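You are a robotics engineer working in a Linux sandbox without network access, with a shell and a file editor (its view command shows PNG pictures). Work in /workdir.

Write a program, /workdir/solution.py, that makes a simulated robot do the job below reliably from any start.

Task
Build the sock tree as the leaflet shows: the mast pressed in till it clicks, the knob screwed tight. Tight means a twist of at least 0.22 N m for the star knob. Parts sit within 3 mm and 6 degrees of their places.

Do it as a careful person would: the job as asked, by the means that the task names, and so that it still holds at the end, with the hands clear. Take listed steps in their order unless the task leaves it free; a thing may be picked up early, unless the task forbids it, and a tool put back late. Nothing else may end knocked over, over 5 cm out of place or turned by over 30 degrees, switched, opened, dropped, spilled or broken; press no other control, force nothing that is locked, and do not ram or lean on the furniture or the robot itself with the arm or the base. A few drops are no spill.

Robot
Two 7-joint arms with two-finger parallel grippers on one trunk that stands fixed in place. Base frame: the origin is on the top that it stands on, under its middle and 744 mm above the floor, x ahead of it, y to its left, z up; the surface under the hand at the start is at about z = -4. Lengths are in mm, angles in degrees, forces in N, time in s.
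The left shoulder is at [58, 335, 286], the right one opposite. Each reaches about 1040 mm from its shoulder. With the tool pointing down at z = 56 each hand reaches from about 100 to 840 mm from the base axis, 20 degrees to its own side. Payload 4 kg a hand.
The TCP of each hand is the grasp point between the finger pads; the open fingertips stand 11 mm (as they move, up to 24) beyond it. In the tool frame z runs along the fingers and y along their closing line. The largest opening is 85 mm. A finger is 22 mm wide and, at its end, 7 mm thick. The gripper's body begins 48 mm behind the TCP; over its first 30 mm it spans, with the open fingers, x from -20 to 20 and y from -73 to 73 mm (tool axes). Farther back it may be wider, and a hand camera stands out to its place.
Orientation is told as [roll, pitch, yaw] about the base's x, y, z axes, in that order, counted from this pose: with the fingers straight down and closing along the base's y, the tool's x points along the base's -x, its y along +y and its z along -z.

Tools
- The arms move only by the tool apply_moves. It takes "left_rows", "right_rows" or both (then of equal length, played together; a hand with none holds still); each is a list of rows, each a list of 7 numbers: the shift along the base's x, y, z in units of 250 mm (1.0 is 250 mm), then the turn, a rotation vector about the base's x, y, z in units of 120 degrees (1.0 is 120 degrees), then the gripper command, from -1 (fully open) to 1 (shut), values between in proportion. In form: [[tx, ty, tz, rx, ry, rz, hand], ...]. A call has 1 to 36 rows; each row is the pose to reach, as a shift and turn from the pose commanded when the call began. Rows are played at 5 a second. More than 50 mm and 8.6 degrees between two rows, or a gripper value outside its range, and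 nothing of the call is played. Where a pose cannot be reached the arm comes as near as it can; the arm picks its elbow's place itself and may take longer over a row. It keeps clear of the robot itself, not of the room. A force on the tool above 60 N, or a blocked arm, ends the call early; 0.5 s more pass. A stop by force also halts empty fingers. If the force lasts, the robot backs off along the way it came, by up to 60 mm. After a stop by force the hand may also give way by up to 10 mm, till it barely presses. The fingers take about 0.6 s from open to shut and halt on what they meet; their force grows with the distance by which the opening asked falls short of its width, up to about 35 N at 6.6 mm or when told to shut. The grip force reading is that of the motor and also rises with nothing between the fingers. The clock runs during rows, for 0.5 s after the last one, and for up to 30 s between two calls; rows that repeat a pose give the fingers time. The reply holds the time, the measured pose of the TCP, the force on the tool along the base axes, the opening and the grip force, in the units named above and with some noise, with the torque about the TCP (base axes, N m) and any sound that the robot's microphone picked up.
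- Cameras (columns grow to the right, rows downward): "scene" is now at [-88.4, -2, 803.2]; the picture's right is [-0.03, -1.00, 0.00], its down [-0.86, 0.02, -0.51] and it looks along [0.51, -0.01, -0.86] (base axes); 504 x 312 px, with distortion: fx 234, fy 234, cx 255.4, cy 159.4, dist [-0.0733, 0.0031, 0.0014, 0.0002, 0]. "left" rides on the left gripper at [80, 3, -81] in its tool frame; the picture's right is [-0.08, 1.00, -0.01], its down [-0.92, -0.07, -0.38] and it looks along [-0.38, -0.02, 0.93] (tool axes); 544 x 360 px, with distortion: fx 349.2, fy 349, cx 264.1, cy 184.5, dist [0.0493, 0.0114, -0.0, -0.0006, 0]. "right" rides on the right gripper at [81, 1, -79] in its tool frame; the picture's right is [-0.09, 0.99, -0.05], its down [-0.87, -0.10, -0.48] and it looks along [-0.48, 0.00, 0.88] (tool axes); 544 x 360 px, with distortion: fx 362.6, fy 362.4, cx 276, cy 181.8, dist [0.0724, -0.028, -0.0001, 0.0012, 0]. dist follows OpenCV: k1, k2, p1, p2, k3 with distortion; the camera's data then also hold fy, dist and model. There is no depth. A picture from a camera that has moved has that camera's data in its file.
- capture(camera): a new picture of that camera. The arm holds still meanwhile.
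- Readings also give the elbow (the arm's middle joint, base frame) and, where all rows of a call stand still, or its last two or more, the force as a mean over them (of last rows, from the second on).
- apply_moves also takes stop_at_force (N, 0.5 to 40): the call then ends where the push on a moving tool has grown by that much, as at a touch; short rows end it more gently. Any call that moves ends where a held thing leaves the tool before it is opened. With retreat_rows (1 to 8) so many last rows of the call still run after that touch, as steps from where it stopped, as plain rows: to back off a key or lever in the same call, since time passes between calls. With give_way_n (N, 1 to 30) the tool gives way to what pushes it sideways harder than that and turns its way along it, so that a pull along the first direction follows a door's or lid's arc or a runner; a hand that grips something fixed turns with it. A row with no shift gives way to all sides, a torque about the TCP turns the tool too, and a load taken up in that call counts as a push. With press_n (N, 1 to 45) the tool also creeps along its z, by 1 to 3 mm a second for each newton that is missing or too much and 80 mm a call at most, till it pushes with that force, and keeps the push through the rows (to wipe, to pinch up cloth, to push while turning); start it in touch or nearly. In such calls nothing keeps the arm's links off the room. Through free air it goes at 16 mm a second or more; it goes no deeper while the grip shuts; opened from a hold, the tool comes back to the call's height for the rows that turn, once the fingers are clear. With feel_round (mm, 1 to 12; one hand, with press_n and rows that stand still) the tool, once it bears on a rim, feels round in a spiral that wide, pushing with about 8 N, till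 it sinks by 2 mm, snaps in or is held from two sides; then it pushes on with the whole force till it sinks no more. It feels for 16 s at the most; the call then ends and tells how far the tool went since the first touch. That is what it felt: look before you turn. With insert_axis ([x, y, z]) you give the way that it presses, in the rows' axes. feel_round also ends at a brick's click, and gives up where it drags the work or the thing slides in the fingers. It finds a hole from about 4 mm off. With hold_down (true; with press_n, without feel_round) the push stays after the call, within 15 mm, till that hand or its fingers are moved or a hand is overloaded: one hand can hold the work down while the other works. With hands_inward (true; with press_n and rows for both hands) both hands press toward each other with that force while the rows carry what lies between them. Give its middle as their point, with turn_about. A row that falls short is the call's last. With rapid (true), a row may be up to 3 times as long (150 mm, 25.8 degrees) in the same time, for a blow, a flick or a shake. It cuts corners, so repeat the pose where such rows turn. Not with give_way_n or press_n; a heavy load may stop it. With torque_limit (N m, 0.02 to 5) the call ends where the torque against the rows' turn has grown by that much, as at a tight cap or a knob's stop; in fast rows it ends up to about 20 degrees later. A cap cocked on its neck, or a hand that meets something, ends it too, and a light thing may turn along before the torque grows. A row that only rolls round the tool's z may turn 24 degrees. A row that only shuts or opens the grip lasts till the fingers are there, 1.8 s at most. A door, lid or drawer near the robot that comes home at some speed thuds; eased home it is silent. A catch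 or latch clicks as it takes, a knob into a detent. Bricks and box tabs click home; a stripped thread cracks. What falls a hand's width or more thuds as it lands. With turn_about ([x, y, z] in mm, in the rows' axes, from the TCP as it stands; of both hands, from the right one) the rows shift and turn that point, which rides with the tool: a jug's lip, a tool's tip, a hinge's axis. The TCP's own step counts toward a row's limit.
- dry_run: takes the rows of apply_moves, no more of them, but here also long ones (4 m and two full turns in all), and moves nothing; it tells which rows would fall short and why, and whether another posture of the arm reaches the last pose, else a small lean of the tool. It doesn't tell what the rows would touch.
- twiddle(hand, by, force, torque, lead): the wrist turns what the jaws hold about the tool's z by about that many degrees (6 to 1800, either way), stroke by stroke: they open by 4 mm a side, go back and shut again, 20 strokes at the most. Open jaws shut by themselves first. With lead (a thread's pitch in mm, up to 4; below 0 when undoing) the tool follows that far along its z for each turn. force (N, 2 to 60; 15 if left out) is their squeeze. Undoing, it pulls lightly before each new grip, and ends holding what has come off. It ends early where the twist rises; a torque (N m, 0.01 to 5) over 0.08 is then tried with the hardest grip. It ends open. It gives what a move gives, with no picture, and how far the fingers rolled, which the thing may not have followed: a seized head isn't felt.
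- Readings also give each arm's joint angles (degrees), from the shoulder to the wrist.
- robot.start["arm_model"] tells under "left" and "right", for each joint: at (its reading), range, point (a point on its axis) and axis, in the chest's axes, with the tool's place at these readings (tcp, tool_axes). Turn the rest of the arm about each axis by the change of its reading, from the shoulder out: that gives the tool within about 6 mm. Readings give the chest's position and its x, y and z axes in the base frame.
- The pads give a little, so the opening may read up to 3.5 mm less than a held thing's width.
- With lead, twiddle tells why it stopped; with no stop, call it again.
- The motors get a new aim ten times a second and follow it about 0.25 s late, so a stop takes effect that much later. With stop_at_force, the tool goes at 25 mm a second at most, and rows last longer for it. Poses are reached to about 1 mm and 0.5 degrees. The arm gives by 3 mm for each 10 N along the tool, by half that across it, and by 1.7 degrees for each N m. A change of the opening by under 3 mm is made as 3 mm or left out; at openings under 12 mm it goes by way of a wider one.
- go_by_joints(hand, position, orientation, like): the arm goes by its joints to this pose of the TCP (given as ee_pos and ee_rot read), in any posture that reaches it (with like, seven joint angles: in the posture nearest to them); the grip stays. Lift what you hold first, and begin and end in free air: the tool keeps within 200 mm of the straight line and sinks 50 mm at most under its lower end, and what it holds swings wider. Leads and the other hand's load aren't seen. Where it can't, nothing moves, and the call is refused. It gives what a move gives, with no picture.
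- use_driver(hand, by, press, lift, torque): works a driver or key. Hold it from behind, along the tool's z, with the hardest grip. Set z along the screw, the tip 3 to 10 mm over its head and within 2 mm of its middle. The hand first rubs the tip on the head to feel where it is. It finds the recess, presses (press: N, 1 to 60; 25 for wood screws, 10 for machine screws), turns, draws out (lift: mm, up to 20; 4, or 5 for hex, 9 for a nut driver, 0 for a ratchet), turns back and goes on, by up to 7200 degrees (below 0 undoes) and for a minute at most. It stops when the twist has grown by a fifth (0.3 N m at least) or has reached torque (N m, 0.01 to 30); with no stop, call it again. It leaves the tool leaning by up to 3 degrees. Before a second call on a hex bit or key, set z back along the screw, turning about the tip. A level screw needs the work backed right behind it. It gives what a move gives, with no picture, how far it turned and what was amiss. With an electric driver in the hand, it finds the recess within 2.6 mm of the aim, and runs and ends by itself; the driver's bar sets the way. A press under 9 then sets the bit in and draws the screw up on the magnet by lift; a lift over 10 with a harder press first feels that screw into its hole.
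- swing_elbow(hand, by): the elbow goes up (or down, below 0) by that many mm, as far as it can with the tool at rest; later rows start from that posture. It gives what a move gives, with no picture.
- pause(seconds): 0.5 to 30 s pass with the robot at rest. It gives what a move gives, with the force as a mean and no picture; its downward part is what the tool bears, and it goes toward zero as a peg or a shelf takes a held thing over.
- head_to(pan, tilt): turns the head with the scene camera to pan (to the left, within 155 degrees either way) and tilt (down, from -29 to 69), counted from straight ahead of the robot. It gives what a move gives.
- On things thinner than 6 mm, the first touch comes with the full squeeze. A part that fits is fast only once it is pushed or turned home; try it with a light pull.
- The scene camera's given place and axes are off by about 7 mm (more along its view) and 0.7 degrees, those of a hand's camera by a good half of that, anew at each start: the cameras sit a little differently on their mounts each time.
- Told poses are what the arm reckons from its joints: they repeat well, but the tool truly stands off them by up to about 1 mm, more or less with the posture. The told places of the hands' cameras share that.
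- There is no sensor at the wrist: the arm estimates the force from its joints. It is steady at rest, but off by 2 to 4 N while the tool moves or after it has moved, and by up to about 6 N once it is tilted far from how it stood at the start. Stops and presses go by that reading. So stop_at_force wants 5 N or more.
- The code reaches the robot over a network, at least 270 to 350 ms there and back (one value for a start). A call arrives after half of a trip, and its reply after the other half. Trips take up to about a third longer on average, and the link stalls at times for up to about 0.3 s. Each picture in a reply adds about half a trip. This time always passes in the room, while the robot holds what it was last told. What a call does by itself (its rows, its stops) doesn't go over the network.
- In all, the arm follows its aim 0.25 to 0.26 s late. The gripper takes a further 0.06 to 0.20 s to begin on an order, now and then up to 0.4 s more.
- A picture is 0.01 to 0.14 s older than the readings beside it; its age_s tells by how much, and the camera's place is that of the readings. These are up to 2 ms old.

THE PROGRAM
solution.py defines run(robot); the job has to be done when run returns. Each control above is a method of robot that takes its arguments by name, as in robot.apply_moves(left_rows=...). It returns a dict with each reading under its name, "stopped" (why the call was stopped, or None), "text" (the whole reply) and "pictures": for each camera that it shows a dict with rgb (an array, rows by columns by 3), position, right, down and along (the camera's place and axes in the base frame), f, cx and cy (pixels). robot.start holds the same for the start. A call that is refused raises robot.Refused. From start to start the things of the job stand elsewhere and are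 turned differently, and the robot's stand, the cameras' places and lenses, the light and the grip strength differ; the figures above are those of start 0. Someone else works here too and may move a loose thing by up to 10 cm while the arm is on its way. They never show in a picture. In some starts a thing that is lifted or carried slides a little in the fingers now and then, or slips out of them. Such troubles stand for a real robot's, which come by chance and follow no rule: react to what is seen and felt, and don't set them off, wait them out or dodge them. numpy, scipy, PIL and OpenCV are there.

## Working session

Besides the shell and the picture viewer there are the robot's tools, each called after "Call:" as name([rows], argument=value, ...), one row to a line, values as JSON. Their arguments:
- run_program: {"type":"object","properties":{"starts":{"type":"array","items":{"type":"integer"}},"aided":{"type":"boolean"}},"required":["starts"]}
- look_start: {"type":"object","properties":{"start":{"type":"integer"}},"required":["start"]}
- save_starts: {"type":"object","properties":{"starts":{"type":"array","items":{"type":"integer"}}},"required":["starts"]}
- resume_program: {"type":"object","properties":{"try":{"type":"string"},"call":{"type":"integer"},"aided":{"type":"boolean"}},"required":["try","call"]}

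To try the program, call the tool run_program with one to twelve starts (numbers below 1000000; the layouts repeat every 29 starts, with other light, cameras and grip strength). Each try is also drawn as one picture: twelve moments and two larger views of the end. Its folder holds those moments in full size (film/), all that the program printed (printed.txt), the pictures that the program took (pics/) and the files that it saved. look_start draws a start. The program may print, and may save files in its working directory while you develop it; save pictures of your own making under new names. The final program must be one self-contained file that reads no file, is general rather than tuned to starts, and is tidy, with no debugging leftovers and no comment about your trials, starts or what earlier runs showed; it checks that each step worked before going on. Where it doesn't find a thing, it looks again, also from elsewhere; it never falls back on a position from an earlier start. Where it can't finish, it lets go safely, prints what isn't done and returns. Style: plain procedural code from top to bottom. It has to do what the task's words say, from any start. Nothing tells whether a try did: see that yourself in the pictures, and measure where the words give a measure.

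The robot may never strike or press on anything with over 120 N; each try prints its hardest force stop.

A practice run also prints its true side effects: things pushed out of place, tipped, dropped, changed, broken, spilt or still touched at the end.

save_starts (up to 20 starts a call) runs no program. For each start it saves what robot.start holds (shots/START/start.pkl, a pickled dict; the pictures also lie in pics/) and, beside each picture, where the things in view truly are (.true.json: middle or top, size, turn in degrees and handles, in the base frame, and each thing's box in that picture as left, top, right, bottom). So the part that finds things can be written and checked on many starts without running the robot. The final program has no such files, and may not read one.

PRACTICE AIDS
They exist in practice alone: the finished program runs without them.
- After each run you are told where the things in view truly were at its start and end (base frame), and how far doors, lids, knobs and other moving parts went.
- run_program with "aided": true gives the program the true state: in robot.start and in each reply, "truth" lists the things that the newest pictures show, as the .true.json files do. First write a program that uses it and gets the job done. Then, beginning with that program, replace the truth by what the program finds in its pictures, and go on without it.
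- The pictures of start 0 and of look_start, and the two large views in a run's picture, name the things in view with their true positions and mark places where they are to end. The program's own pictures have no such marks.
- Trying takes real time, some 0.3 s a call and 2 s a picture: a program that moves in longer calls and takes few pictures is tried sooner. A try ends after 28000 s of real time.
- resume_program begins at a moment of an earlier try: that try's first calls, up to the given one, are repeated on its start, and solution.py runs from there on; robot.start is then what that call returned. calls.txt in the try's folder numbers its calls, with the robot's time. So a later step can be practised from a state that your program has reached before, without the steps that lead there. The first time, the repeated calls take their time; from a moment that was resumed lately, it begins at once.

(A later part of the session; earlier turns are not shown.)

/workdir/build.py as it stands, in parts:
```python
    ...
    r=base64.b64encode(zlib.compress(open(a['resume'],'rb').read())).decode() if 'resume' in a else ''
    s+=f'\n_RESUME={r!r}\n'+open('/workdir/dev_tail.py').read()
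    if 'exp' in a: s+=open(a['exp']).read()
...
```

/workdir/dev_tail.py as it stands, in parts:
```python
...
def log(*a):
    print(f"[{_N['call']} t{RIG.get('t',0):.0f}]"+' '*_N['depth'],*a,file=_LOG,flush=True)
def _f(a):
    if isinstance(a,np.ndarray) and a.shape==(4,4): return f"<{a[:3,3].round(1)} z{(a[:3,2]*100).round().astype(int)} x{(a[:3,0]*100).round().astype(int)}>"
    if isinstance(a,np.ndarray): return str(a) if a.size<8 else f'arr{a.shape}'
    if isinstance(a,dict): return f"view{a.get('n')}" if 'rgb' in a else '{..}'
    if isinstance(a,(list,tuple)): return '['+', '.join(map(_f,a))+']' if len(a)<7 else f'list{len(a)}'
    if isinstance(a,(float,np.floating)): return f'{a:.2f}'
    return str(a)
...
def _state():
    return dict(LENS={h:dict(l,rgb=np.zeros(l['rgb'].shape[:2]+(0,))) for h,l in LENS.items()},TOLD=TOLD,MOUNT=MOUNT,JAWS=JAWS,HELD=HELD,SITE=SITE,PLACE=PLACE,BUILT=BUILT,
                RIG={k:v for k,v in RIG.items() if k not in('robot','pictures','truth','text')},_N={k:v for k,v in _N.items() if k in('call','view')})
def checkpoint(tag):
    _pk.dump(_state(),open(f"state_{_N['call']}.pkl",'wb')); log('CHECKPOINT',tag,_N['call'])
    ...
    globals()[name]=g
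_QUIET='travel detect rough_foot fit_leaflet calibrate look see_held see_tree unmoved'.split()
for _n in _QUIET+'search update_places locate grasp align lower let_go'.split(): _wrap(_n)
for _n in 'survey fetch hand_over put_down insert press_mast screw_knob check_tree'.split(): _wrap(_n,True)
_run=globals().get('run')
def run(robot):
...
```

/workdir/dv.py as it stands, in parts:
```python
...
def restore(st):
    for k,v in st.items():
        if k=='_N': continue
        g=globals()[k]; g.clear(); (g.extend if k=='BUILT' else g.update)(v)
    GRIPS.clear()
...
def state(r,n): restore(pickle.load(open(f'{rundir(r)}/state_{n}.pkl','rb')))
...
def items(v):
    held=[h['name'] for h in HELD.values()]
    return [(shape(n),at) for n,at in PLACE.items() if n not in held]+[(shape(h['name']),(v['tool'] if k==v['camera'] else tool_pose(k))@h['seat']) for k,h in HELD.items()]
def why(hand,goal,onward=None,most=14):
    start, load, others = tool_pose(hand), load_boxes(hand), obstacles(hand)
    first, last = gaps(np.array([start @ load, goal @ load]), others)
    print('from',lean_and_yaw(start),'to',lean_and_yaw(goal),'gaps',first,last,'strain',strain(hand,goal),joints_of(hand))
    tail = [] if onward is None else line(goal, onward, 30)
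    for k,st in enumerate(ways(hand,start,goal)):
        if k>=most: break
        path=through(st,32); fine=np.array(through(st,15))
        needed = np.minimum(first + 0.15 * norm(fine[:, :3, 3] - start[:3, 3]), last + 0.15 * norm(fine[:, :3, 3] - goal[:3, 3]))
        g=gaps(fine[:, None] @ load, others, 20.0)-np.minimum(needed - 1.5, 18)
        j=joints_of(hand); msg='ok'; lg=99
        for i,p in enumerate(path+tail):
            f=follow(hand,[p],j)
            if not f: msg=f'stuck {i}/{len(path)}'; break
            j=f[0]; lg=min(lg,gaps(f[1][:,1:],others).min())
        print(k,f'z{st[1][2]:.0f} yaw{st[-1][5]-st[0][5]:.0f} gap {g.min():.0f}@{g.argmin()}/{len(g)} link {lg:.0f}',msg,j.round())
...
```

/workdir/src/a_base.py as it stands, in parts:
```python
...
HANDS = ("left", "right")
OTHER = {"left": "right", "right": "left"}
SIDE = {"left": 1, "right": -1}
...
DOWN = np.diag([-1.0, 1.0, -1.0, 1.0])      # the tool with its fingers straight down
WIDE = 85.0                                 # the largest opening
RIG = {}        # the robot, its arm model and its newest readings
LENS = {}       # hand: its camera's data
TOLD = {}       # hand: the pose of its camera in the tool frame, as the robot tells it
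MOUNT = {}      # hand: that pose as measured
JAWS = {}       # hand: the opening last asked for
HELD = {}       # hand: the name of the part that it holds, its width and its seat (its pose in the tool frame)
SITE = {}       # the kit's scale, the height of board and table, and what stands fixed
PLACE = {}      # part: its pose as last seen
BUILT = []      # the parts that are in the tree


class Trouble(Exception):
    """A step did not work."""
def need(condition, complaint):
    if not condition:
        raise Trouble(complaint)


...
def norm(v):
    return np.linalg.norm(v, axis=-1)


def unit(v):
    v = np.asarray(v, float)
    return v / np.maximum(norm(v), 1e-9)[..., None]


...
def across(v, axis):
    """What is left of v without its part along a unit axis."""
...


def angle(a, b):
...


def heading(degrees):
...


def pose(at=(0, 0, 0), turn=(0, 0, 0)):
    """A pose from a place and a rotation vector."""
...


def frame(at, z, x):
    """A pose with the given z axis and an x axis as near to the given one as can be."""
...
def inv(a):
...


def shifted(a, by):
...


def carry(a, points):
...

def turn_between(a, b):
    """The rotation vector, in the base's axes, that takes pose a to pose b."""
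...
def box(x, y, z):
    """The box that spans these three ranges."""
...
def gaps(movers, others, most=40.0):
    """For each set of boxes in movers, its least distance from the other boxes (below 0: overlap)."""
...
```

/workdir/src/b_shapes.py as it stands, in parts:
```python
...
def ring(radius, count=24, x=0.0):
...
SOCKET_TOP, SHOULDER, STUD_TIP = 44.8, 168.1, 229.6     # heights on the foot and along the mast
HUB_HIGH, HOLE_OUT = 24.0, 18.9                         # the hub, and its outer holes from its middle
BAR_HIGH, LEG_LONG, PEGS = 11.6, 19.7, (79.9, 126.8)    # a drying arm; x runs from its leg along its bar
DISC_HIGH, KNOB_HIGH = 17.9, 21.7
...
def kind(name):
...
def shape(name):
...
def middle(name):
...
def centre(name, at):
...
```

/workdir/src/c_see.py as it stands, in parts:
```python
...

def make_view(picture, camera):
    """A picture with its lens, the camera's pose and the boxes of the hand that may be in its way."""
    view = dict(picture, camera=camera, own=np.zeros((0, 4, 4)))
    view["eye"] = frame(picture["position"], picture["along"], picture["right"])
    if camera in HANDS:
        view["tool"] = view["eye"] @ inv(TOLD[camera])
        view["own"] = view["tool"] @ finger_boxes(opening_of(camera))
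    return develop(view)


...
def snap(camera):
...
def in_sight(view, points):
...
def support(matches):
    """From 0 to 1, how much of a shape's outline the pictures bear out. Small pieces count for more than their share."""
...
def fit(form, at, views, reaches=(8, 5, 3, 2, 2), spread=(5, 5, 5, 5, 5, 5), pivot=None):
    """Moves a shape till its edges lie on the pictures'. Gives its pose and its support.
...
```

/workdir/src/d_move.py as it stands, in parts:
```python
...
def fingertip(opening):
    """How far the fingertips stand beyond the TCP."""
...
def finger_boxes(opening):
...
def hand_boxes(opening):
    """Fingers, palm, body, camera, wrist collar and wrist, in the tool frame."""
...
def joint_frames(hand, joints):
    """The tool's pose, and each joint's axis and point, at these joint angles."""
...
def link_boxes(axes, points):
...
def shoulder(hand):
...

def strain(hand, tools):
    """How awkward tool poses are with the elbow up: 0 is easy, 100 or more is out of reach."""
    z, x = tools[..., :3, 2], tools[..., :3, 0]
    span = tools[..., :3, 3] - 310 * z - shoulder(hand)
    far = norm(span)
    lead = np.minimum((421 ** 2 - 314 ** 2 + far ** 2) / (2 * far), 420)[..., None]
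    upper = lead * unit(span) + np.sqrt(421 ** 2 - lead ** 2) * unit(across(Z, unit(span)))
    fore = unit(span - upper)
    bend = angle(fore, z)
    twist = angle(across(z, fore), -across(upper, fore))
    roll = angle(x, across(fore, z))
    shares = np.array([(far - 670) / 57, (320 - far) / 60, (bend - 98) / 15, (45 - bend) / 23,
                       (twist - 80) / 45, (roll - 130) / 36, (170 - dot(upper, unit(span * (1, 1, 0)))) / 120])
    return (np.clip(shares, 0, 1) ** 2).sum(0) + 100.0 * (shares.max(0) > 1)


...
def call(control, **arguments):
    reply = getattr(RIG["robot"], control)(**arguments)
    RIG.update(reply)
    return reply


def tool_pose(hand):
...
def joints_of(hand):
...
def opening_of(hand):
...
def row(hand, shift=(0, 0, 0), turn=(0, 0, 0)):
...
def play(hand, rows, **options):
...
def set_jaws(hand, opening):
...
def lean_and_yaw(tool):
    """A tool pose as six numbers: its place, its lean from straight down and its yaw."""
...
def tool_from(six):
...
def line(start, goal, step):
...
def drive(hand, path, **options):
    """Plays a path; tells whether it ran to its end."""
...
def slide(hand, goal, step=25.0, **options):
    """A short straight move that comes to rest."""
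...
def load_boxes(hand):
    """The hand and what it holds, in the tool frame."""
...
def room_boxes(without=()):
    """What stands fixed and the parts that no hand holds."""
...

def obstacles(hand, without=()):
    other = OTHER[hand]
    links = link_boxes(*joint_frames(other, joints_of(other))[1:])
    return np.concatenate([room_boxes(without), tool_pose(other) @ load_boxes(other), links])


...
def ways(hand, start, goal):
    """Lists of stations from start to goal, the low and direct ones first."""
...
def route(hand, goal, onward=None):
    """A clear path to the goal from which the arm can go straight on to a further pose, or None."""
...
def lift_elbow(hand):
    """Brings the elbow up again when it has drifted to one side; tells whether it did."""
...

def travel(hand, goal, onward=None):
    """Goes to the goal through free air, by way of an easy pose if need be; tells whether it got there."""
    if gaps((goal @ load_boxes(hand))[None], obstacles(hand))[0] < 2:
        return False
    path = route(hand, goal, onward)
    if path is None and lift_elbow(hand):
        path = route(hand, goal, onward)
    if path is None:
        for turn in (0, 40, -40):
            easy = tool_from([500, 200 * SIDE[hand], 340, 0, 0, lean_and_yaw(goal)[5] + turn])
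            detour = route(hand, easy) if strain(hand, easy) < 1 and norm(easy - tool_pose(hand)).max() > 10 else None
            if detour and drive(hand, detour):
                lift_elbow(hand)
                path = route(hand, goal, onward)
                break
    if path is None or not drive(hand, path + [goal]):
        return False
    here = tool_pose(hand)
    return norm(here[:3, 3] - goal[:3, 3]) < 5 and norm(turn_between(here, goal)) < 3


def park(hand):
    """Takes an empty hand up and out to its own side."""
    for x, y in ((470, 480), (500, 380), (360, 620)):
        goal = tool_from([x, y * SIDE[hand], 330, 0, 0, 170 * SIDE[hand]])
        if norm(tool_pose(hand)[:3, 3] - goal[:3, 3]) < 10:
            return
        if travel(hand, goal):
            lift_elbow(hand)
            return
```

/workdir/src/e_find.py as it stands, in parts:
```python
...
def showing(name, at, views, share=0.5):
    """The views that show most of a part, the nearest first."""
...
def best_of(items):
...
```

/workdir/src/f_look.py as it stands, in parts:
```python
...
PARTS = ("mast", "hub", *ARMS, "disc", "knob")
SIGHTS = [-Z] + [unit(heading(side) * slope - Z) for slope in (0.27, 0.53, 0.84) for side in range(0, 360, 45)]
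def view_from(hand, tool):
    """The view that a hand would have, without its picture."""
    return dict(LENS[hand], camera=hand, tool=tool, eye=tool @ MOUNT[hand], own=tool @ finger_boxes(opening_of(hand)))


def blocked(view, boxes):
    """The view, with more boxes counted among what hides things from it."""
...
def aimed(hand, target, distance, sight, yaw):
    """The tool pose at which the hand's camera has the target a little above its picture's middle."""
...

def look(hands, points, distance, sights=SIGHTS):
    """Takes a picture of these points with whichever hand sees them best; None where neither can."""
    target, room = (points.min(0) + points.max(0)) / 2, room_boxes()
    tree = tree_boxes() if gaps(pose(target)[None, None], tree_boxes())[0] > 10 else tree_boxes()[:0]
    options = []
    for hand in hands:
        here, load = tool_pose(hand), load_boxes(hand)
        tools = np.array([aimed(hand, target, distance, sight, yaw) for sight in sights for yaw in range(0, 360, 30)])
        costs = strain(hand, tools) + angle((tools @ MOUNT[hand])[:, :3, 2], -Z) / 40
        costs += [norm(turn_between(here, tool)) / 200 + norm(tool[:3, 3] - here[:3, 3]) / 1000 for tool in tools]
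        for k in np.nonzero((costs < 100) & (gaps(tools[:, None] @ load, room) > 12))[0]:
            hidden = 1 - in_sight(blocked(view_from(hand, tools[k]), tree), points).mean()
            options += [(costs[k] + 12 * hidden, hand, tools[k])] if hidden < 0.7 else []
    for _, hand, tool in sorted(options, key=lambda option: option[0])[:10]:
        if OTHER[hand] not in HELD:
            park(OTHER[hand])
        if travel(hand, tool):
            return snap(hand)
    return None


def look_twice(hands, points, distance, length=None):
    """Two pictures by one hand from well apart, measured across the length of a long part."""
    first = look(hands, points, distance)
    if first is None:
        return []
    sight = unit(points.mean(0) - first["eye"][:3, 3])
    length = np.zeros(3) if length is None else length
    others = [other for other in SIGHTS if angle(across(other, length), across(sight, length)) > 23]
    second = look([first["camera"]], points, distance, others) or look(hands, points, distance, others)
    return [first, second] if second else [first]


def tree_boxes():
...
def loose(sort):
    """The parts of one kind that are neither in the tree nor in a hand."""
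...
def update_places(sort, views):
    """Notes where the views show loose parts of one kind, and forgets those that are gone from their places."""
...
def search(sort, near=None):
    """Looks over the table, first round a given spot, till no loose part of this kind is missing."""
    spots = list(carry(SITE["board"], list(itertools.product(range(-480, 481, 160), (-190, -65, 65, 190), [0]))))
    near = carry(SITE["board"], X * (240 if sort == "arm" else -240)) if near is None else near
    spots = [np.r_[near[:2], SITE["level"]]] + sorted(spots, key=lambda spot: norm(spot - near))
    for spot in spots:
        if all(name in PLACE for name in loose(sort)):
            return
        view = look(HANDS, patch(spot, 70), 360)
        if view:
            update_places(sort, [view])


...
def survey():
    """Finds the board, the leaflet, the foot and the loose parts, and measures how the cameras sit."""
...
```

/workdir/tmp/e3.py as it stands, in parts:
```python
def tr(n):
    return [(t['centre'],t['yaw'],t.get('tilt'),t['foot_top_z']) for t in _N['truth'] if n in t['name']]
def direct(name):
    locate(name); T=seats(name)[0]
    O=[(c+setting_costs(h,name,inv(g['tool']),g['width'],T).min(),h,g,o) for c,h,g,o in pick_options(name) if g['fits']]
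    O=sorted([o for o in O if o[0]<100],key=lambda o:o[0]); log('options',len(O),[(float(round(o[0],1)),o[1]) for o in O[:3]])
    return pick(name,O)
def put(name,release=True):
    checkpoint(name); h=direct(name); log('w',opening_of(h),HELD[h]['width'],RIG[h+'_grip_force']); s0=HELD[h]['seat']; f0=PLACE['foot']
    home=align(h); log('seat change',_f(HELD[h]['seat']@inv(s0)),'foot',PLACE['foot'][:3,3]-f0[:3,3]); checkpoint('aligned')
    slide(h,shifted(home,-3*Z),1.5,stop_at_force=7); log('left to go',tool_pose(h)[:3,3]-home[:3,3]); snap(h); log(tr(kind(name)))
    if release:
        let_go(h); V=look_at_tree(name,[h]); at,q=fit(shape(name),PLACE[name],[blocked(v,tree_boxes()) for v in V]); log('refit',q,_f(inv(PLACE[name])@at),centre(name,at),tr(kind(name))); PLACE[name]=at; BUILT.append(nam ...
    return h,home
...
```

```bash
cd /workdir && cp -r src tmp/src_v1 && ./py - <<'E'
import re
def sub(f,a,b,n=1):
    s=open(f).read(); assert s.count(a)>=1,(f,a); open(f,'w').write(s.replace(a,b) if n==0 else s.replace(a,b,n))
sub('src/a_base.py','BUILT = []      # the parts that are in the tree\n','BUILT = []      # the parts that are in the tree\nHEARD = []      # the sounds that the microphone has picked up\n')
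sub('src/c_see.py','''        view["own"] = view["tool"] @ finger_boxes(opening_of(camera))
''','''        view["own"] = hands_in_view(camera, view["tool"])
''')
sub('src/c_see.py','''def make_view(picture, camera):
    """A picture with its lens, the camera's pose and the boxes of the hand that may be in its way."""''','''def hands_in_view(hand, tool):
    """The boxes of a hand's own fingers, and of the other hand where that is at work."""
    other = OTHER[hand]
    busy = tool_pose(other) @ hand_boxes(opening_of(other)) if other in HELD else []
    return np.array([*tool @ finger_boxes(opening_of(hand)), *busy])


def make_view(picture, camera):
    """A picture with its lens, the camera's pose and the boxes of the hands that may be in its way."""''')
sub('src/d_move.py','''    RIG.update(reply)
''','''    RIG.update(reply)
    HEARD.append(str(reply.get("heard")))
''')
s=open('src/d_move.py').read()
s=s[:s.index('def travel(')]+'''def travel(hand, goal, onward=None):
    """Goes to the goal through free air, by way of an easy pose if need be; tells whether it got there."""
    if gaps((goal @ load_boxes(hand))[None], obstacles(hand))[0] < 2:
        return False
    path = route(hand, goal, onward)
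    if path is None and lift_elbow(hand):
        path = route(hand, goal, onward)
    if path is None:
        for out, turn in itertools.product((200, 400), (0, 40, -40)):
            easy = tool_from([500, out * SIDE[hand], 340, 0, 0, lean_and_yaw(goal)[5] + turn])
            if norm(easy - tool_pose(hand)).max() < 10:
                break
            detour = route(hand, easy) if strain(hand, easy) < 1 else None
            if detour and drive(hand, detour):
                lift_elbow(hand)
                path = route(hand, goal, onward)
                break
    if path is None or not drive(hand, path + [goal]):
        return False
    here = tool_pose(hand)
    return norm(here[:3, 3] - goal[:3, 3]) < 5 and norm(turn_between(here, goal)) < 3


def park(hand):
    """Takes an empty hand up and out to its own side."""
    goals = [tool_from([x, y * SIDE[hand], z, 0, 0, 170 * SIDE[hand]])
             for z in (330, 380) for x, y in ((470, 480), (500, 380), (360, 620))]
    goals = [goal for goal in goals if gaps((goal @ hand_boxes(WIDE))[None], room_boxes())[0] > 20]
    if all(norm(tool_pose(hand)[:3, 3] - goal[:3, 3]) > 10 for goal in goals) and any(travel(hand, goal) for goal in goals):
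        lift_elbow(hand)


'''
open('src/d_move.py','w').write(s)
sub('src/d_move.py','''    first, last = gaps(np.array([start @ load, goal @ load]), others)
    tail = [] if onward is None else line(goal, onward, 30)
    for stations in ways(hand, start, goal):''','''    first, last = gaps(np.array([start @ load, goal @ load]), others)
    tail = [] if onward is None else line(goal, onward, 30)
    for stations in ways(hand, start, goal) if last >= 2 else ():''')
sub('src/d_move.py','''def strain(hand, tools):
    """How awkward tool poses are with the elbow up: 0 is easy, 100 or more is out of reach."""
    z, x = tools[..., :3, 2], tools[..., :3, 0]
    span = tools[..., :3, 3] - 310 * z - shoulder(hand)
    far = norm(span)
    lead = np.minimum((421 ** 2 - 314 ** 2 + far ** 2) / (2 * far), 420)[..., None]
    upper = lead * unit(span) + np.sqrt(421 ** 2 - lead ** 2) * unit(across(Z, unit(span)))
    fore = unit(span - upper)
''','''def elbow_up(hand, tools):
    """Where elbow and wrist are, from the shoulder, at these tool poses with the elbow up."""
    span = tools[..., :3, 3] - 310 * tools[..., :3, 2] - shoulder(hand)
    lead = np.minimum((421 ** 2 - 314 ** 2 + norm(span) ** 2) / (2 * norm(span)), 420)[..., None]
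    return lead * unit(span) + np.sqrt(421 ** 2 - lead ** 2) * unit(across(Z, unit(span))), span


def strain(hand, tools):
    """How awkward tool poses are with the elbow up: 0 is easy, 100 or more is out of reach."""
    z, x = tools[..., :3, 2], tools[..., :3, 0]
    upper, span = elbow_up(hand, tools)
    far, fore = norm(span), unit(span - upper)
''')
sub('src/f_look.py','own=tool @ finger_boxes(opening_of(hand)))','own=hands_in_view(hand, tool))')
s=open('src/f_look.py').read()
a,b=s.index('def look(hands'),s.index('def look_twice')
s=s[:a]+'''def look(hands, points, distance, sights=SIGHTS):
    """Takes a picture of these points with whichever hand sees them best; None where neither can."""
    target = (points.min(0) + points.max(0)) / 2
    tree = tree_boxes()
    tree = tree[gaps(tree[:, None], np.array([pose(point) for point in points])) > 4] if BUILT else tree
    options = []
    for hand in hands:
        here, load, room = tool_pose(hand), load_boxes(hand), room_boxes()
        if OTHER[hand] in HELD:
            room = np.concatenate([room, *(pose(Z * by) @ arm_boxes(OTHER[hand]) for by in (-70, 0, 40))])
        tools = np.array([aimed(hand, target, distance, sight, yaw) for sight in sights for yaw in range(0, 360, 30)])
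        costs = strain(hand, tools) + angle((tools @ MOUNT[hand])[:, :3, 2], -Z) / 40
        costs += [norm(turn_between(here, tool)) / 200 + norm(tool[:3, 3] - here[:3, 3]) / 1000 for tool in tools]
        for k in np.nonzero((costs < 100) & (gaps(tools[:, None] @ load, room) > 12))[0]:
            hidden = 1 - in_sight(blocked(view_from(hand, tools[k]), tree), points).mean()
            options += [(costs[k] + 12 * hidden, hand, tools[k])] if hidden < 0.7 else []
    for _, hand, tool in sorted(options, key=lambda option: option[0])[:10]:
        if OTHER[hand] not in HELD:
            park(OTHER[hand])
        if travel(hand, tool):
            return snap(hand)
    return None


'''+s[b:]
open('src/f_look.py','w').write(s)
sub('src/d_move.py','''def obstacles(hand, without=()):
    other = OTHER[hand]
    links = link_boxes(*joint_frames(other, joints_of(other))[1:])
    return np.concatenate([room_boxes(without), tool_pose(other) @ load_boxes(other), links])
''','''def arm_boxes(hand):
    return np.concatenate([tool_pose(hand) @ load_boxes(hand), link_boxes(*joint_frames(hand, joints_of(hand))[1:])])


def obstacles(hand):
    return np.concatenate([room_boxes(), arm_boxes(OTHER[hand])])
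''')
E
cat > src/g_hand.py <<'E'
# ---------------------------------------------------------------- gripping

# Where a part can be held: the spot between the pads, the closing lines, the width there, how far
# the fingertips may go past the spot, and how awkward it is to fit the part from that hold.
UNFIT = 100.0
HOLDS = {
    "mast": [(Z * z, ring(1, 4), 19.8, (12, 7), cost) for z, cost in ((68, 0), (85, 0.3), (110, 0.8), (20, UNFIT), (150, UNFIT))],
    "hub": [(Z * 15, ring(1, 4), 57.5, (9, 5), 0)],
    "arm": [(np.array([x, 0, 5.8]), [Y, -Y, Z, -Z], 11.6, (12, 8, 4), cost)
            for x, cost in ((24, 0), (42, 1.5), (59, UNFIT), (103.4, UNFIT))],
    "disc": [(Z * 13, ring(1, 12), 23.0, (5, 2), 0), (Z * 3.5, ring(1, 12), 52.8, (2,), 3)],
    "knob": [(Z * 13, ring(1, 12)[1::2], 29.8, (9, 5), 0), (Z * 13, ring(1, 6), 33.3, (9, 5), 2)],
}
GRIPS = {}


def fitting_cost(sort, closing, lean):
    """How awkward it is to fit a part with the tool leaning so far about this closing line."""
    if sort == "arm":
        return UNFIT if closing[2] or abs(lean) > 20 else float(closing[1] < 0)
    return 0 if {"mast": 25 < lean < 65, "hub": abs(lean) < 35, "disc": abs(lean) < 35, "knob": lean == 0}[sort] else UNFIT


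def grips(name):
    """All grips on a part, each with the part's seat in the tool frame."""
    sort, scale = kind(name), SITE["scale"]
    if sort not in GRIPS:
        GRIPS[sort] = []
        for spot, closings, width, depths, cost in HOLDS[sort]:
            for closing, lean, depth in itertools.product(closings, range(-180, 180, 15), depths):
                closing = np.r_[closing, 0][:3]
                way = carry(pose(turn=-lean * closing), Y if closing[2] else -Z)
                tool = frame(spot * scale - way * (fingertip(width * scale) - depth * scale), way, np.cross(closing, way))
                if sort in ("mast", "arm") and abs(way[2 if sort == "mast" else 0]) > 0.75:
                    continue
                if gaps((tool @ hand_boxes(width * scale + 8))[None], shape(name)["boxes"])[0] > 0.8:
                    GRIPS[sort].append(dict(seat=inv(tool), width=width * scale, spot=spot * scale,
                                            cost=(depths[0] - depth) / 10, fitting=cost + fitting_cost(sort, closing, lean)))
    return GRIPS[sort]


def roominess(tools, load, others):
    """A cost for each tool pose: 0 with room all round, 100 where the load would touch something."""
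    gap = gaps(tools[:, None] @ load, others, 10.0)
    return np.clip(1 - gap / 6, 0, 1) + 100.0 * (gap < 1)


def way_in(tool):
    return np.array([tool @ pose(-Z * back) for back in (0, 15, 30, 55)])


def pick_options(name, at, choice):
    """The ways to take a part that lies at this pose by one of these grips: (cost, hand, grip, opening)."""
    options, room = [], room_boxes([name])
    for grip in choice:
        tools = way_in(at @ inv(grip["seat"]))
        lean = angle(tools[0, :3, 2], -Z)
        if lean > 63:
            continue
        tight, opening = min((roominess(tools, hand_boxes(grip["width"] + spare), room).max() + cost, grip["width"] + spare)
                             for spare, cost in ((22, 0), (14, 0.3), (8, 0.8)))
        tight = max(tight, roominess(tools[:1], hand_boxes(grip["width"]), room)[0])
        options += [(grip["cost"] + tight + (lean / 45) ** 2 + strain(hand, tools).max(), hand, grip, opening) for hand in HANDS]
    return cheapest(options)


def cheapest(options):
    """The options that can be done, the best first."""
    return sorted((option for option in options if option[0] < 100), key=lambda option: option[0])


def setting_costs(hand, name, grip):
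    """For each of a part's places in the tree, how awkward it is to set it there from this grip and let go."""
    if grip["fitting"] >= UNFIT:
        return np.array([UNFIT])
    targets, entry = seats(name)
    tools = np.array(targets) @ inv(grip["seat"])
    above = pose(Z * (entry + 30)) @ tools
    costs = np.maximum(strain(hand, tools), strain(hand, above)) + (angle(tools[:, :3, 2], -Z) / 45) ** 2
    return costs + grip["fitting"] + roominess(tools, hand_boxes(min(grip["width"] + 12, WIDE)), room_boxes([name]))


def locate(name):
    """Gets a loose part's pose from two close pictures, and looks for it where it is gone."""
    sort, spot = kind(name), None
    for _ in range(5):
        if name not in PLACE:
            search(sort, spot)
        need(name in PLACE, f"the {sort} is not to be found")
        before, spot = PLACE[name], centre(name, PLACE[name])
        length = {"mast": before[:3, 2], "arm": before[:3, 0]}.get(sort)
        views = look_twice(HANDS, carry(before, shape(name)["points"][::15]), 265 if sort == "mast" else 215, length)
        update_places(sort, views)
        if name in PLACE and PLACE[name] is not before and len(showing(name, PLACE[name], views, 0.75)) == 2:
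            return
        if name in PLACE and PLACE[name] is before:
            del PLACE[name]
    raise Trouble(f"the {sort} cannot be made out well")


def unmoved(name, view):
    """Whether a picture from just over a part shows it where it is thought to be."""
    at, score = fit(shape(name), PLACE[name], [view], (6, 4, 2), (0.5, 0.5, 0.1, 0.1, 0.1, 0.5))
    return score > 0.3 and norm(centre(name, at) - centre(name, PLACE[name])) < 3


def check_hold(hand):
    """Makes sure that the hand still has its part; one that is gone is forgotten."""
    name = HELD[hand]["name"]
    if abs(opening_of(hand) + 1 - HELD[hand]["width"]) > 6:
        SITE["lost at"] = centre(name, tool_pose(hand) @ HELD.pop(hand)["seat"])
        PLACE.pop(name, None)
        raise Trouble(f"the {kind(name)} slipped out")


def back_off(hand, by=55):
    slide(hand, tool_pose(hand) @ pose(-Z * by), 12)


def let_go(hand):
    """Opens the fingers a little and draws them back. The part is taken to stay where it is."""
    hold = HELD.pop(hand)
    PLACE[hold["name"]] = tool_pose(hand) @ hold["seat"]
    set_jaws(hand, hold["width"] + 12)
    back_off(hand)


def grasp(hand, name, grip, tool):
    """Goes in from just behind a grip and shuts the fingers; tells whether they hold the part."""
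    opening = JAWS[hand]
    if slide(hand, tool, 5, stop_at_force=9) or norm(tool_pose(hand)[:3, 3] - tool[:3, 3]) < 2:
        set_jaws(hand, 0)
        if abs(opening_of(hand) + 1 - grip["width"]) < 4:
            HELD[hand] = dict(grip, name=name)
            return True
        set_jaws(hand, opening)
    back_off(hand)
    return False


def pick(name, options):
    """Takes a loose part by the first of these options that an arm can get to."""
    for _, hand, grip, opening in options[:12]:
        tool = PLACE[name] @ inv(grip["seat"])
        park(OTHER[hand])
        if abs(JAWS[hand] - opening) > 1:
            set_jaws(hand, opening)
        if travel(hand, tool @ pose(-55 * Z), tool):
            break
    else:
        raise Trouble(f"no hand gets at the {kind(name)}")
    need(unmoved(name, snap(hand)), f"the {kind(name)} has been moved")
    need(grasp(hand, name, grip, tool), f"the {kind(name)} did not come between the fingers")
    slide(hand, shifted(tool, 45 * Z), 9)
    check_hold(hand)


def see_held(hand, views):
    """Finds how the part sits in the fingers now, and gives the fit's support."""
    hold, here = HELD[hand], tool_pose(hand)
    form, pivot = shape(hold["name"]), here @ pose(carry(hold["seat"], hold["spot"]))

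    def tried(slip):
        at, score = fit(form, pivot @ slip @ inv(pivot) @ here @ hold["seat"], views, (10, 6, 4, 3, 2), (2, 0.5, 2, 0.15, 2, 0.3), pivot)
        return score, inv(here) @ at

    firm = tried(pose())
    slid = best_of(tried(pose((x, 0, z), Y * turn)) for x in (-8, 0, 8) for z in (-5, 0, 6) for turn in (-22, -10, 0, 10, 22))
    score, hold["seat"] = slid if slid[0] > firm[0] + 0.05 else firm
    return score


# ---------------------------------------------------------------- changing the grip

# The axes that point up when a part rests on the board, and how far each rest is from the one to fit it from.
RESTS = {"mast": [(up, 0) for up in (X, -X, Y, -Y)], "hub": [(Z, 0), *((up, 6) for up in (X, -X, Y, -Y))],
         "arm": [(Y, 0), (-Y, 0)], "disc": [(Z, 0), (-Z, 12)],
         "knob": [(Z, 0), (-Z, 12), *((heading(side), 6) for side in range(30, 360, 60))]}


def takeovers(hand, name, grip, wanted):
    """Those of the other hand's wanted grips (cost, grip) that leave room for this hand's."""
    if not wanted:
        return []
    giver = np.concatenate([tool @ hand_boxes(grip["width"] + 12) for tool in way_in(inv(grip["seat"]))[::3]])
    takers = np.array([np.concatenate([tool @ hand_boxes(other["width"] + 16) for tool in way_in(inv(other["seat"]))[::3]])
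                       for _, other in wanted])
    return cheapest((cost + (30 - gap) / 8 + 100 * (gap < 6), other) for (cost, other), gap in zip(wanted, gaps(takers, giver, 30.0)))


def wanted_grips(hand, name):
    """The grips (cost, grip) from which this hand can set the part into the tree."""
    return cheapest((grip["cost"] + setting_costs(hand, name, grip).min(), grip) for grip in grips(name))


def meetings(hand, grip):
    """Poses of the held part at which the other hand can take it by this grip, the best first."""
    hold, other = HELD[hand], OTHER[hand]
    giver, taker = inv(hold["seat"]), inv(grip["seat"])
    between = inv(frame(grip["spot"], giver[:3, 2] - taker[:3, 2] + Z / 99, taker[:3, 0] + taker[:3, 1] / 9))
    turns = np.array([pose(turn=Z * yaw) @ pose(turn=Y * pitch) @ pose(turn=Z * roll) @ between
                      for yaw in range(0, 360, 20) for pitch in (70, 90, 110) for roll in range(0, 360, 20)])
    spots = np.array([pose(spot) for spot in itertools.product((330, 430, 530, 630), range(-300, 301, 100), (150, 240, 330))])
    poses = (spots[:, None] @ turns).reshape(-1, 4, 4)
    costs = norm(poses[:, :3, 3] - tool_pose(hand)[:3, 3]) / 1000
    for who, tool in ((hand, giver), (other, taker)):
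        costs += np.maximum(strain(who, poses @ tool), strain(who, poses @ tool @ pose(-55 * Z)))
        costs += (angle((poses @ tool)[:, :3, 2], -Z) / 70) ** 2
    costs += angle(poses[:, :3, :3] @ (giver[:3, 2] - taker[:3, 2]), -Y * SIDE[hand]) ** 2 / 50 ** 2
    both = np.concatenate([giver @ load_boxes(hand), *(tool @ pose(-55 * Z) @ hand_boxes(WIDE) for tool in (giver, taker))])
    poses = poses[np.argsort(costs)[:min(600, np.sum(costs < 100))]]
    return poses[gaps(poses[:, None] @ both, room_boxes()) > 30] if len(poses) else poses


def hand_over(hand, choice):
    """Passes the part to the other hand, which takes it by one of these grips; tells whether it did."""
    hold, other = HELD[hand], OTHER[hand]
    name = hold["name"]
    for _, grip in choice[:4]:
        for at in meetings(hand, grip)[:40:8]:
            park(other)
            arrived = travel(hand, at @ inv(hold["seat"]), at @ inv(hold["seat"]) @ pose(-55 * Z))
            check_hold(hand)
            if arrived and abs(JAWS[other] - grip["width"] - 16) > 1:
                set_jaws(other, grip["width"] + 16)
            if arrived and travel(other, at @ inv(grip["seat"]) @ pose(-55 * Z), at @ inv(grip["seat"])):
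                check_hold(hand)
                need(see_held(hand, [snap(hand), snap(other)]) > 0.25, f"the {kind(name)} cannot be made out in the fingers")
                need(takeovers(hand, name, hold, [(0, grip)]), f"the {kind(name)} has slid in the fingers")
                tool = tool_pose(hand) @ hold["seat"] @ inv(grip["seat"])
                slide(other, tool @ pose(-40 * Z), 10)
                need(grasp(other, name, grip, tool), f"the {kind(name)} did not come between the fingers")
                let_go(hand)
                check_hold(other)
                return True
    return False


def resting_options(hand):
    """Free places on the board where the hand can lay its part down: (cost, the part's pose)."""
    hold = HELD[hand]
    name, form = hold["name"], shape(hold["name"])
    room = room_boxes()
    standing = room[room[:, 2, 3] > SITE["level"]]
    spots = carry(SITE["board"], list(itertools.product(range(-320, 321, 40), range(-110, 111, 44), [0])))
    options = []
    for up, cost in RESTS[kind(name)]:
        rest = inv(frame(middle(name), up, np.roll(up, 1) + 0.1))
        rest = shifted(rest, Z * (1.5 - carry(rest, form["points"])[:, 2].min()))
        lean = angle((rest @ inv(hold["seat"]))[:3, 2], -Z)
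        if lean < 63:
            poses = np.array([pose(spot, Z * yaw) @ rest for spot in spots for yaw in range(0, 360, 30)])
            tools = poses @ inv(hold["seat"])
            on_board = np.array([(np.abs(carry(inv(SITE["board"]) @ at, form["points"][::9])[:, :2]) < (335, 135)).all() for at in poses])
            free = gaps(poses[:, None] @ form["boxes"], standing, 90.0)
            costs = cost + lean / 45 + strain(hand, tools) + (90 - free) / 30 + 100 * (free < 15) + 100 * ~on_board
            costs += np.abs(norm(poses[:, :2, 3] - shoulder(hand)[:2]) - 450) / 150
            options += zip(costs + roominess(tools, hand_boxes(hold["width"] + 12), room), poses)
    return cheapest(options)


def put_down(hand):
    """Lays the part on a free place of the board; tells whether it did."""
    park(OTHER[hand])
    for _, at in resting_options(hand)[:40:4]:
        tool = at @ inv(HELD[hand]["seat"])
        arrived = travel(hand, shifted(tool, 35 * Z), tool)
        check_hold(hand)
        if arrived:
            slide(hand, shifted(tool, -2 * Z), 3, stop_at_force=6)
            let_go(hand)
            return True
    return False


def regrip_cost(hand, name, grip, wanted):
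    """How much it takes to get from this grip to setting the part into the tree."""
    direct = setting_costs(hand, name, grip).min()
    passed = min((cost for cost, _ in takeovers(hand, name, grip, wanted[OTHER[hand]][:24])), default=20)
    if kind(name) in ("mast", "arm"):
        return min(direct, 3 + passed)
    lean = angle(grip["seat"][2, :3], -Z)
    laid = 5 if lean < 50 and gaps((inv(grip["seat"]) @ hand_boxes(grip["width"] + 12))[None], box((-500, 500), (-500, 500), (-50, -1.5))[None]) > 1 else 12 + lean / 30
    return min(direct, laid, 10 + passed)


def burden(name):
    """How far other loose parts reach into the way up from a part; one that has not been seen comes last."""
    if name not in PLACE:
        return 100
    others = [PLACE[other] @ shape(other)["boxes"] for other in PLACE if other != name]
    return -gaps(np.array([shifted(PLACE[name], Z * by) @ shape(name)["boxes"] for by in range(8, 50, 8)]), np.concatenate(others), 15.0).min()


def fetch(sort):
    """Gets a part of this kind into a hand, in a grip from which it can be set into the tree. Gives that hand."""
    for _ in range(7):
        if not HELD:
            name = min(loose(sort), key=burden)
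            locate(name)
            if burden(name) > 2 and burden(name) > min(map(burden, loose(sort))) + 2:
                continue
            wanted = {hand: wanted_grips(hand, name) for hand in HANDS}
            pick(name, cheapest((cost + regrip_cost(hand, name, grip, wanted), hand, grip, opening)
                                for cost, hand, grip, opening in pick_options(name, PLACE[name], grips(name))))
        (hand, hold), = HELD.items()
        name = hold["name"]
        if setting_costs(hand, name, hold).min() < 100:
            return hand
        choice = takeovers(hand, name, hold, wanted_grips(OTHER[hand], name))
        if sort in ("mast", "arm") or angle(hold["seat"][2, :3], -Z) > 110:
            need(hand_over(hand, choice) or put_down(hand), f"the grip on the {sort} cannot be changed")
        else:
            need(put_down(hand) or hand_over(hand, choice), f"the grip on the {sort} cannot be changed")
    raise Trouble(f"no grip on the {sort} serves to fit it")


E
cat > src/h_build.py <<'E'
# ---------------------------------------------------------------- building the tree

SOCKET_FLOOR = 15.0
GOES_ON = {"mast": ["foot"], "hub": ["mast"], "arm": ["hub"], "disc": ["mast", "hub"], "knob": ["mast", "hub", "disc"]}


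def seats(name):
    """The poses that a part may take in the tree, and how far above them it begins to go on."""
    scale, sort = SITE["scale"], kind(name)
    clamp = SHOULDER + HUB_HIGH + BAR_HIGH
    spot, step, entry = {
        "mast": (Z * SOCKET_FLOOR, 90, SOCKET_TOP - SOCKET_FLOOR),
        "hub": (Z * SHOULDER, 90, STUD_TIP - SHOULDER),
        "arm": (X * HOLE_OUT + Z * HUB_HIGH, 90, LEG_LONG),
        "disc": (Z * clamp, 30, STUD_TIP - clamp),
        "knob": (Z * (clamp + DISC_HIGH), 30, STUD_TIP - clamp - DISC_HIGH)}[sort]
    poses = [PLACE[GOES_ON[sort][0]] @ pose(turn=Z * yaw) @ pose(spot * scale) for yaw in range(0, 360, step)]
    taken = [PLACE[other] for other in BUILT if kind(other) == sort and other != name]
    return [at for at in poses if all(norm(at[:3, 3] - other[:3, 3]) > 10 for other in taken)], entry * scale


def solids_of(name, at):
    return [planes @ inv(at) for planes in shape(name)["solids"]]


def tree_shape(names, near):
    """The edges of these parts of the tree round a spot, as one shape in the base frame."""
    pieces = []
    for number, name in enumerate(names):
        form, at = shape(name), PLACE[name]
        piece = {key: form[key] @ at[:3, :3].T for key in ("tangents", "faces", "other faces", "outward")}
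        piece.update(points=carry(at, form["points"]), piece=form["piece"] + 10 * number, colour=form["colour"])
        pieces.append({key: values[norm(piece["points"] - near) < 90] for key, values in piece.items()})
    whole = {key: np.concatenate([piece[key] for piece in pieces]) for key in pieces[0]}
    return dict(whole, solids=[planes for name in BUILT for planes in solids_of(name, PLACE[name])])


def see_tree(names, near, views, spread=(3, 3, 0.3, 0.01, 0.01, 1)):
    """Brings the tree's place in line with views of these parts of it, and gives the fit's support."""
    change, score = fit(tree_shape(names, near), pose(), views, (14, 10, 6, 4, 2, 2), spread, pivot=pose(near))
    if score > 0.25:
        PLACE.update({name: change @ PLACE[name] for name in BUILT})
    return score


def steadied(view, names, near):
    """The view of the hand that looks on, shifted till it shows the tree where the working hand has found it."""
    pivot = frame(near, near - view["eye"][:3, 3], view["eye"][:3, 0])
    change, score = fit(tree_shape(names, near), pose(), [behind_load(view)], (8, 6, 4, 2, 2), (2, 2, 0.1, 0.01, 0.01, 0.01), pivot)
    return dict(view, eye=inv(change) @ view["eye"]) if score > 0.25 else view


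def behind_load(view):
    """The view, with what the hands hold counted among what hides things from it."""
    for hand, hold in HELD.items():
        tool = view["tool"] if view["camera"] == hand else tool_pose(hand)
        view = blocked(view, tool @ hold["seat"] @ shape(hold["name"])["boxes"])
    return view


def lookouts(hand, over, points):
    """Poses near the one over the tree, those first from which the loaded hand sees the most of these points."""
    rated = []
    for side, pitch in itertools.product(range(0, 360, 45), (0, 12, 24)):
        tool = shifted(over, 12 * Z + 45 * heading(side)) @ pose(turn=Y * pitch)
        rated.append((strain(hand, tool) + pitch / 50 - 3 * in_sight(behind_load(view_from(hand, tool)), points).mean() + 3, tool))
    return [tool for _, tool in cheapest(rated)]


def bring_over(hand):
    """Carries the part over one of its places in the tree. Gives that place's number and a picture taken on the way."""
    hold = HELD[hand]
    name, (targets, _) = hold["name"], seats(hold["name"])
    costs = setting_costs(hand, name, hold)
    costs += [norm(turn_between(tool_pose(hand) @ hold["seat"], target)) / 400 for target in targets]
    top = max(carry(PLACE[part], shape(part)["points"])[:, 2].max() for part in BUILT)
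    park(OTHER[hand])
    for k in np.argsort(costs)[:np.sum(costs < 100)]:
        over = shifted(targets[k] @ inv(hold["seat"]), Z * (top + 16 - carry(targets[k], shape(name)["points"])[:, 2].min()))
        points = tree_shape(GOES_ON[kind(name)], targets[k][:3, 3])["points"]
        points = points[np.argsort(norm(points - targets[k][:3, 3]))[:300:3]]
        for tool in lookouts(hand, over, points)[:3]:
            arrived = travel(hand, tool, over)
            check_hold(hand)
            if arrived:
                view = snap(hand)
                slide(hand, over, 15)
                return k, view
    raise Trouble(f"the {kind(name)} cannot be brought over the tree")


def look_on(hand, target):
    """Brings the other hand's camera to where it sees, from the side, the held part and its place in the tree."""
    hold, tool = HELD[hand], tool_pose(hand)
    points = shape(hold["name"])["points"]
    points = points[np.argsort(norm(points))[:180:6]]
    points = np.concatenate([carry(at, points) for at in (target, shifted(target, 25 * Z), tool @ hold["seat"])])
    sights = [unit(heading(side) * slope - Z) for slope in (1.2, 1.7, 2.5) for side in range(0, 360, 15)]
    sights = [sight for sight in sights if angle(sight, target[:3, 3] - (tool @ MOUNT[hand])[:3, 3]) > 35]
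    if JAWS[OTHER[hand]] < WIDE:
        set_jaws(OTHER[hand], WIDE)
    for distance, sideways in ((220, 0.6), (220, 0.3), (300, 0.3), (260, 0)):
        if look([OTHER[hand]], points, distance, [sight for sight in sights if abs(sight @ tool[:3, 1]) >= sideways]):
            return True
    return False


def see_both(hand, near, earlier):
    """Finds the tree and the held part anew, in new pictures by both hands."""
    check_hold(hand)
    sort = kind(HELD[hand]["name"])
    own, side = snap(hand), snap(OTHER[hand])
    if earlier:
        need(see_tree(GOES_ON[sort], near, [behind_load(view) for view in (*earlier, own)]) > 0.25, "the tree is not in its place")
    views = [blocked(view, tree_boxes()) for view in (own, steadied(side, GOES_ON[sort], near))]
    need(see_held(hand, views) > 0.25, f"the {sort} cannot be made out in the fingers")


def lower(hand, home, short):
    """Lowers the part till it is within so much of home, feeling round for the hole where it sticks."""
    for _ in range(3):
        slide(hand, shifted(tool_pose(hand), Z * (home[2, 3] - 2 - tool_pose(hand)[2, 3])), 1.5, stop_at_force=6)
        check_hold(hand)
        if tool_pose(hand)[2, 3] - home[2, 3] < short:
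            return
        play(hand, [row(hand)] * 2, press_n=9, feel_round=3, insert_axis=[0, 0, -1])


def astray(name, at, target):
    """How far a part is from a pose, in mm, and how far it leans, in degrees."""
    return norm(at[:3, 3] - target[:3, 3]), angle(at[:3, 2], target[:3, 2])


def insert(hand):
    """Sets the held part into the tree and checks that it is in. The hand keeps hold of it. Gives its pose when home."""
    hold = HELD[hand]
    name, sort = hold["name"], kind(hold["name"])
    k, lookout = bring_over(hand)
    over, (targets, entry) = tool_pose(hand), seats(name)
    near, short = targets[k][:3, 3] + entry / 2 * Z, {"mast": 5, "knob": entry + 1.5}.get(sort, 3)
    need(look_on(hand, targets[k]), f"the other hand cannot see the {sort}")
    try:
        for height in (entry + 7, entry + 3):
            see_both(hand, near, [lookout])
            target = seats(name)[0][k]
            home = target @ inv(hold["seat"])
            drive(hand, line(tool_pose(hand), shifted(home, Z * max(tool_pose(hand)[2, 3] - home[2, 3], height)), 5))
            slide(hand, shifted(home, height * Z), 5, stop_at_force=7)
        lower(hand, home, short)
        see_both(hand, near, [])
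        off, lean = astray(name, tool_pose(hand) @ hold["seat"], target)
        need(off < short + 0.5 and lean < 6, f"the {sort} did not go in")
    except Trouble:
        slide(hand, shifted(tool_pose(hand), Z * (over[2, 3] - tool_pose(hand)[2, 3])), 4)
        raise
    return target


def check_built(name, target, hand):
    """Makes sure that a part has stayed in its place after the fingers have left it."""
    side = steadied(snap(OTHER[hand]), GOES_ON[kind(name)], target[:3, 3])
    views = [blocked(view, tree_boxes()) for view in (snap(hand), side)]
    at, score = fit(shape(name), target, views, (12, 8, 5, 3, 2), (1, 1, 1, 2, 2, 2), pivot=target)
    off, lean = astray(name, at, target)
    need(score > 0.2 and off < 5 and lean < 8, f"the {kind(name)} did not stay in its place")
    PLACE[name] = at if kind(name) == "arm" else target
    BUILT.append(name)


def press_mast():
    """Presses on the mast's shoulder, a fingertip on either side of the tenon, till it clicks."""
    spot = pose(Z * (SHOULDER * SITE["scale"] + fingertip(12) + 3))
    tools = [PLACE["mast"] @ spot @ pose(turn=Z * yaw) @ DOWN for yaw in range(0, 360, 90)]
    for _, hand, tool in cheapest((strain(hand, tool) + strain(hand, shifted(tool, 80 * Z)), hand, tool) for hand in HANDS for tool in tools):
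        park(OTHER[hand])
        set_jaws(hand, 34)
        if travel(hand, shifted(tool, 80 * Z), tool):
            break
    else:
        raise Trouble("no hand gets over the mast")
    before = PLACE["mast"]
    need(see_tree(["mast"], tool[:3, 3], [snap(hand)], (3, 3, 0.05, 0.01, 0.01, 0.3)) > 0.25, "the mast is not in its place")
    slide(hand, PLACE["mast"] @ inv(before) @ tool, 5, stop_at_force=9)
    set_jaws(hand, 0)
    if abs(opening_of(hand) - 11.9 * SITE["scale"]) < 3:
        for force in (25, 35, 45, 45):
            if "snap" not in "".join(HEARD):
                play(hand, [row(hand)] * 12, press_n=force)
    slide(hand, shifted(tool_pose(hand), 2 * Z))
    set_jaws(hand, 34)
    back_off(hand, 80)
    need("snap" in "".join(HEARD), "the mast has not clicked in")


def screw_knob(hand):
    pass


def build(sort):
    """Adds one part of this kind to the tree."""
    hand = fetch(sort)
    name = HELD[hand]["name"]
    target = insert(hand)
    if sort == "knob":
        screw_knob(hand)
    let_go(hand)
    check_built(name, target, hand)


def persist(step, *arguments):
    """Does a step, and does it over where it goes wrong."""
    for left in reversed(range(6)):
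        try:
            return step(*arguments)
        except Trouble as trouble:
            need(left, str(trouble))
            print(f"Trying again: {trouble}.")


def wake(robot):
    RIG.update(robot.start, robot=robot)
    SITE.update(gain={}, scale=1.0, level=3.0, fixed={}, screens=np.zeros((0, 4, 4)))
    for hand in HANDS:
        LENS[hand], JAWS[hand] = robot.start["pictures"][hand], WIDE
        eye = frame(*(LENS[hand][key] for key in ("position", "along", "right")))
        TOLD[hand] = MOUNT[hand] = inv(tool_pose(hand)) @ eye


def run(robot):
    wake(robot)
    try:
        survey()
        for sort in map(kind, PARTS[len(BUILT) - 1:]):
            if sort == "hub" and "snap" not in "".join(HEARD):
                persist(press_mast)
            persist(build, sort)
    except Trouble as trouble:
        print(f"Not done: {trouble}.")
    for hand in HANDS:
        park(hand)
E
./py - <<'E'
def sub(f,a,b,n=1):
    s=open(f).read(); assert s.count(a)>=1,(f,a); open(f,'w').write(s.replace(a,b))
sub('dev_tail.py',"PLACE=PLACE,BUILT=BUILT,","PLACE=PLACE,BUILT=BUILT,HEARD=HEARD,")
sub('dev_tail.py',"if k=='BUILT'","if k in('BUILT','HEARD')")
sub('dv.py',"if k=='BUILT'","if k in('BUILT','HEARD')")
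sub('dev_tail.py',"see_tree unmoved'","see_tree unmoved astray'")
sub('dev_tail.py',"grasp align lower let_go'","grasp lower let_go look_on check_built'")
sub('dev_tail.py',"'survey fetch hand_over","'survey build hand_over")
sub('dev_tail.py',"""_run=globals().get('run')""","""def tr(n):
    return [(t['centre'],t['yaw'],t.get('tilt')) for t in _N.get('truth') or [] if n in t['name']]
_see_held=see_held
def see_held(hand,views):
    s0=HELD[hand]['seat']; r=_see_held(hand,views); s1=HELD[hand]['seat']; n=HELD[hand]['name']; c=centre(n,tool_pose(hand)@s1)
    log('   seat d',carry(s1,HELD[hand]['spot'])-carry(s0,HELD[hand]['spot']),turn_between(s0,s1),'c',c,min(tr(kind(n)),key=lambda t:norm(t[0]-c),default='')); return r
_see_tree=see_tree
def see_tree(names,near,*a):
    f0=PLACE['foot']; r=_see_tree(names,near,*a); log('   tree d',carry(PLACE['foot']@inv(f0),near)-near,turn_between(f0,PLACE['foot'])[2:]); return r
_pick=pick
def pick(name,options):
    log('options',len(options),[(_f(o[0]),o[1],_f(o[2]['spot']),_f(o[2]['fitting'])) for o in options[:3]]); checkpoint('pick'); return _pick(name,options)
_run=globals().get('run')""")
sub('src/f_look.py','''    near = carry(SITE["board"], X * (240 if sort == "arm" else -240)) if near is None else near
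''','''    near = SITE.pop("lost at", carry(SITE["board"], X * (240 if sort == "arm" else -240))) if near is None else near
''')
E
cat > tmp/e5.py <<'E'
def experiment(robot):
    wake(robot); survey()
    for sort in map(kind, PARTS[len(BUILT)-1:-1]):
        if sort == "hub" and "snap" not in "".join(HEARD): press_mast()
        try: build(sort)
        except Trouble: build(sort)
    h=fetch('knob'); insert(h); checkpoint('knob on')
E
./build.py exp=tmp/e5.py
```

```text
1803 lines
```

```bash
cd /workdir && grep CHECKP runs/013_start17/log.txt | head; cat > tmp/t20.py <<'E'
from dv import *
import sys
state('013_start17',115)
for name in ('arm 1','arm 3','arm 4','disc','knob'):
    t=time.time(); wanted={h:wanted_grips(h,name) for h in HANDS}; print(name,len(grips(name)),[len(w) for w in wanted.values()],'burden',burden(name),round(time.time()-t,1))
    O=cheapest((c+regrip_cost(h,name,g,wanted),h,g,o) for c,h,g,o in pick_options(name,PLACE[name],grips(name)))
    print([(round(float(o[0]),1),o[1],o[2]['spot'],o[2]['fitting']) for o in O[:4]],len(O),round(time.time()-t,1))
    _,h,g,_=O[0]; HELD[h]=dict(g,name=name); RIG[h+'_opening']=g['width']
    if name[:3]=='arm':
        C=takeovers(h,name,g,wanted[OTHER[h]]); print([(round(float(c),1),x['spot']) for c,x in C[:3]])
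        if C:
            M=meetings(h,C[0][1]); print(len(M),round(time.time()-t,1))
            for at in M[:24:8]: print(lean_and_yaw(at@inv(g['seat'])),lean_and_yaw(at@inv(C[0][1]['seat'])))
    R=resting_options(h); print('rest',len(R),R and (R[0][0],R[0][1][:3,3]),round(time.time()-t,1)); HELD.clear()
E
./py tmp/t20.py
```

```text
[0 t0] CHECKPOINT survey 0
[29 t67]  CHECKPOINT travel 29
[38 t88] CHECKPOINT surveyed 38
[38 t88] CHECKPOINT mast 38
[38 t88]  CHECKPOINT travel 38
[40 t120]  CHECKPOINT travel 40
[55 t159] CHECKPOINT aligned 55
[90 t222] CHECKPOINT hub 90
[90 t222]  CHECKPOINT travel 90
[93 t229]  CHECKPOINT travel 93
arm 1 645 [34, 34] burden -15.0 1.8
[(0.6, 'right', array([23.9,  0. ,  5.8]), 0.0), (1.0, 'right', array([23.9,  0. ,  5.8]), 0.0), (1.3, 'right', array([23.9,  0. ,  5.8]), 0.0), (1.5, 'right', array([23.9,  0. ,  5.8]), 0.0)] 58 5.9
[]
rest 0 [] 6.0
arm 3 645 [34, 34] burden -15.0 0.1
[] 0 0.8Traceback (most recent call last):
  File "/workdir/tmp/t20.py", line 8, in <module>
    _,h,g,_=O[0]; HELD[h]=dict(g,name=name); RIG[h+'_opening']=g['width']
            ~^^^
IndexError: list index out of range
```

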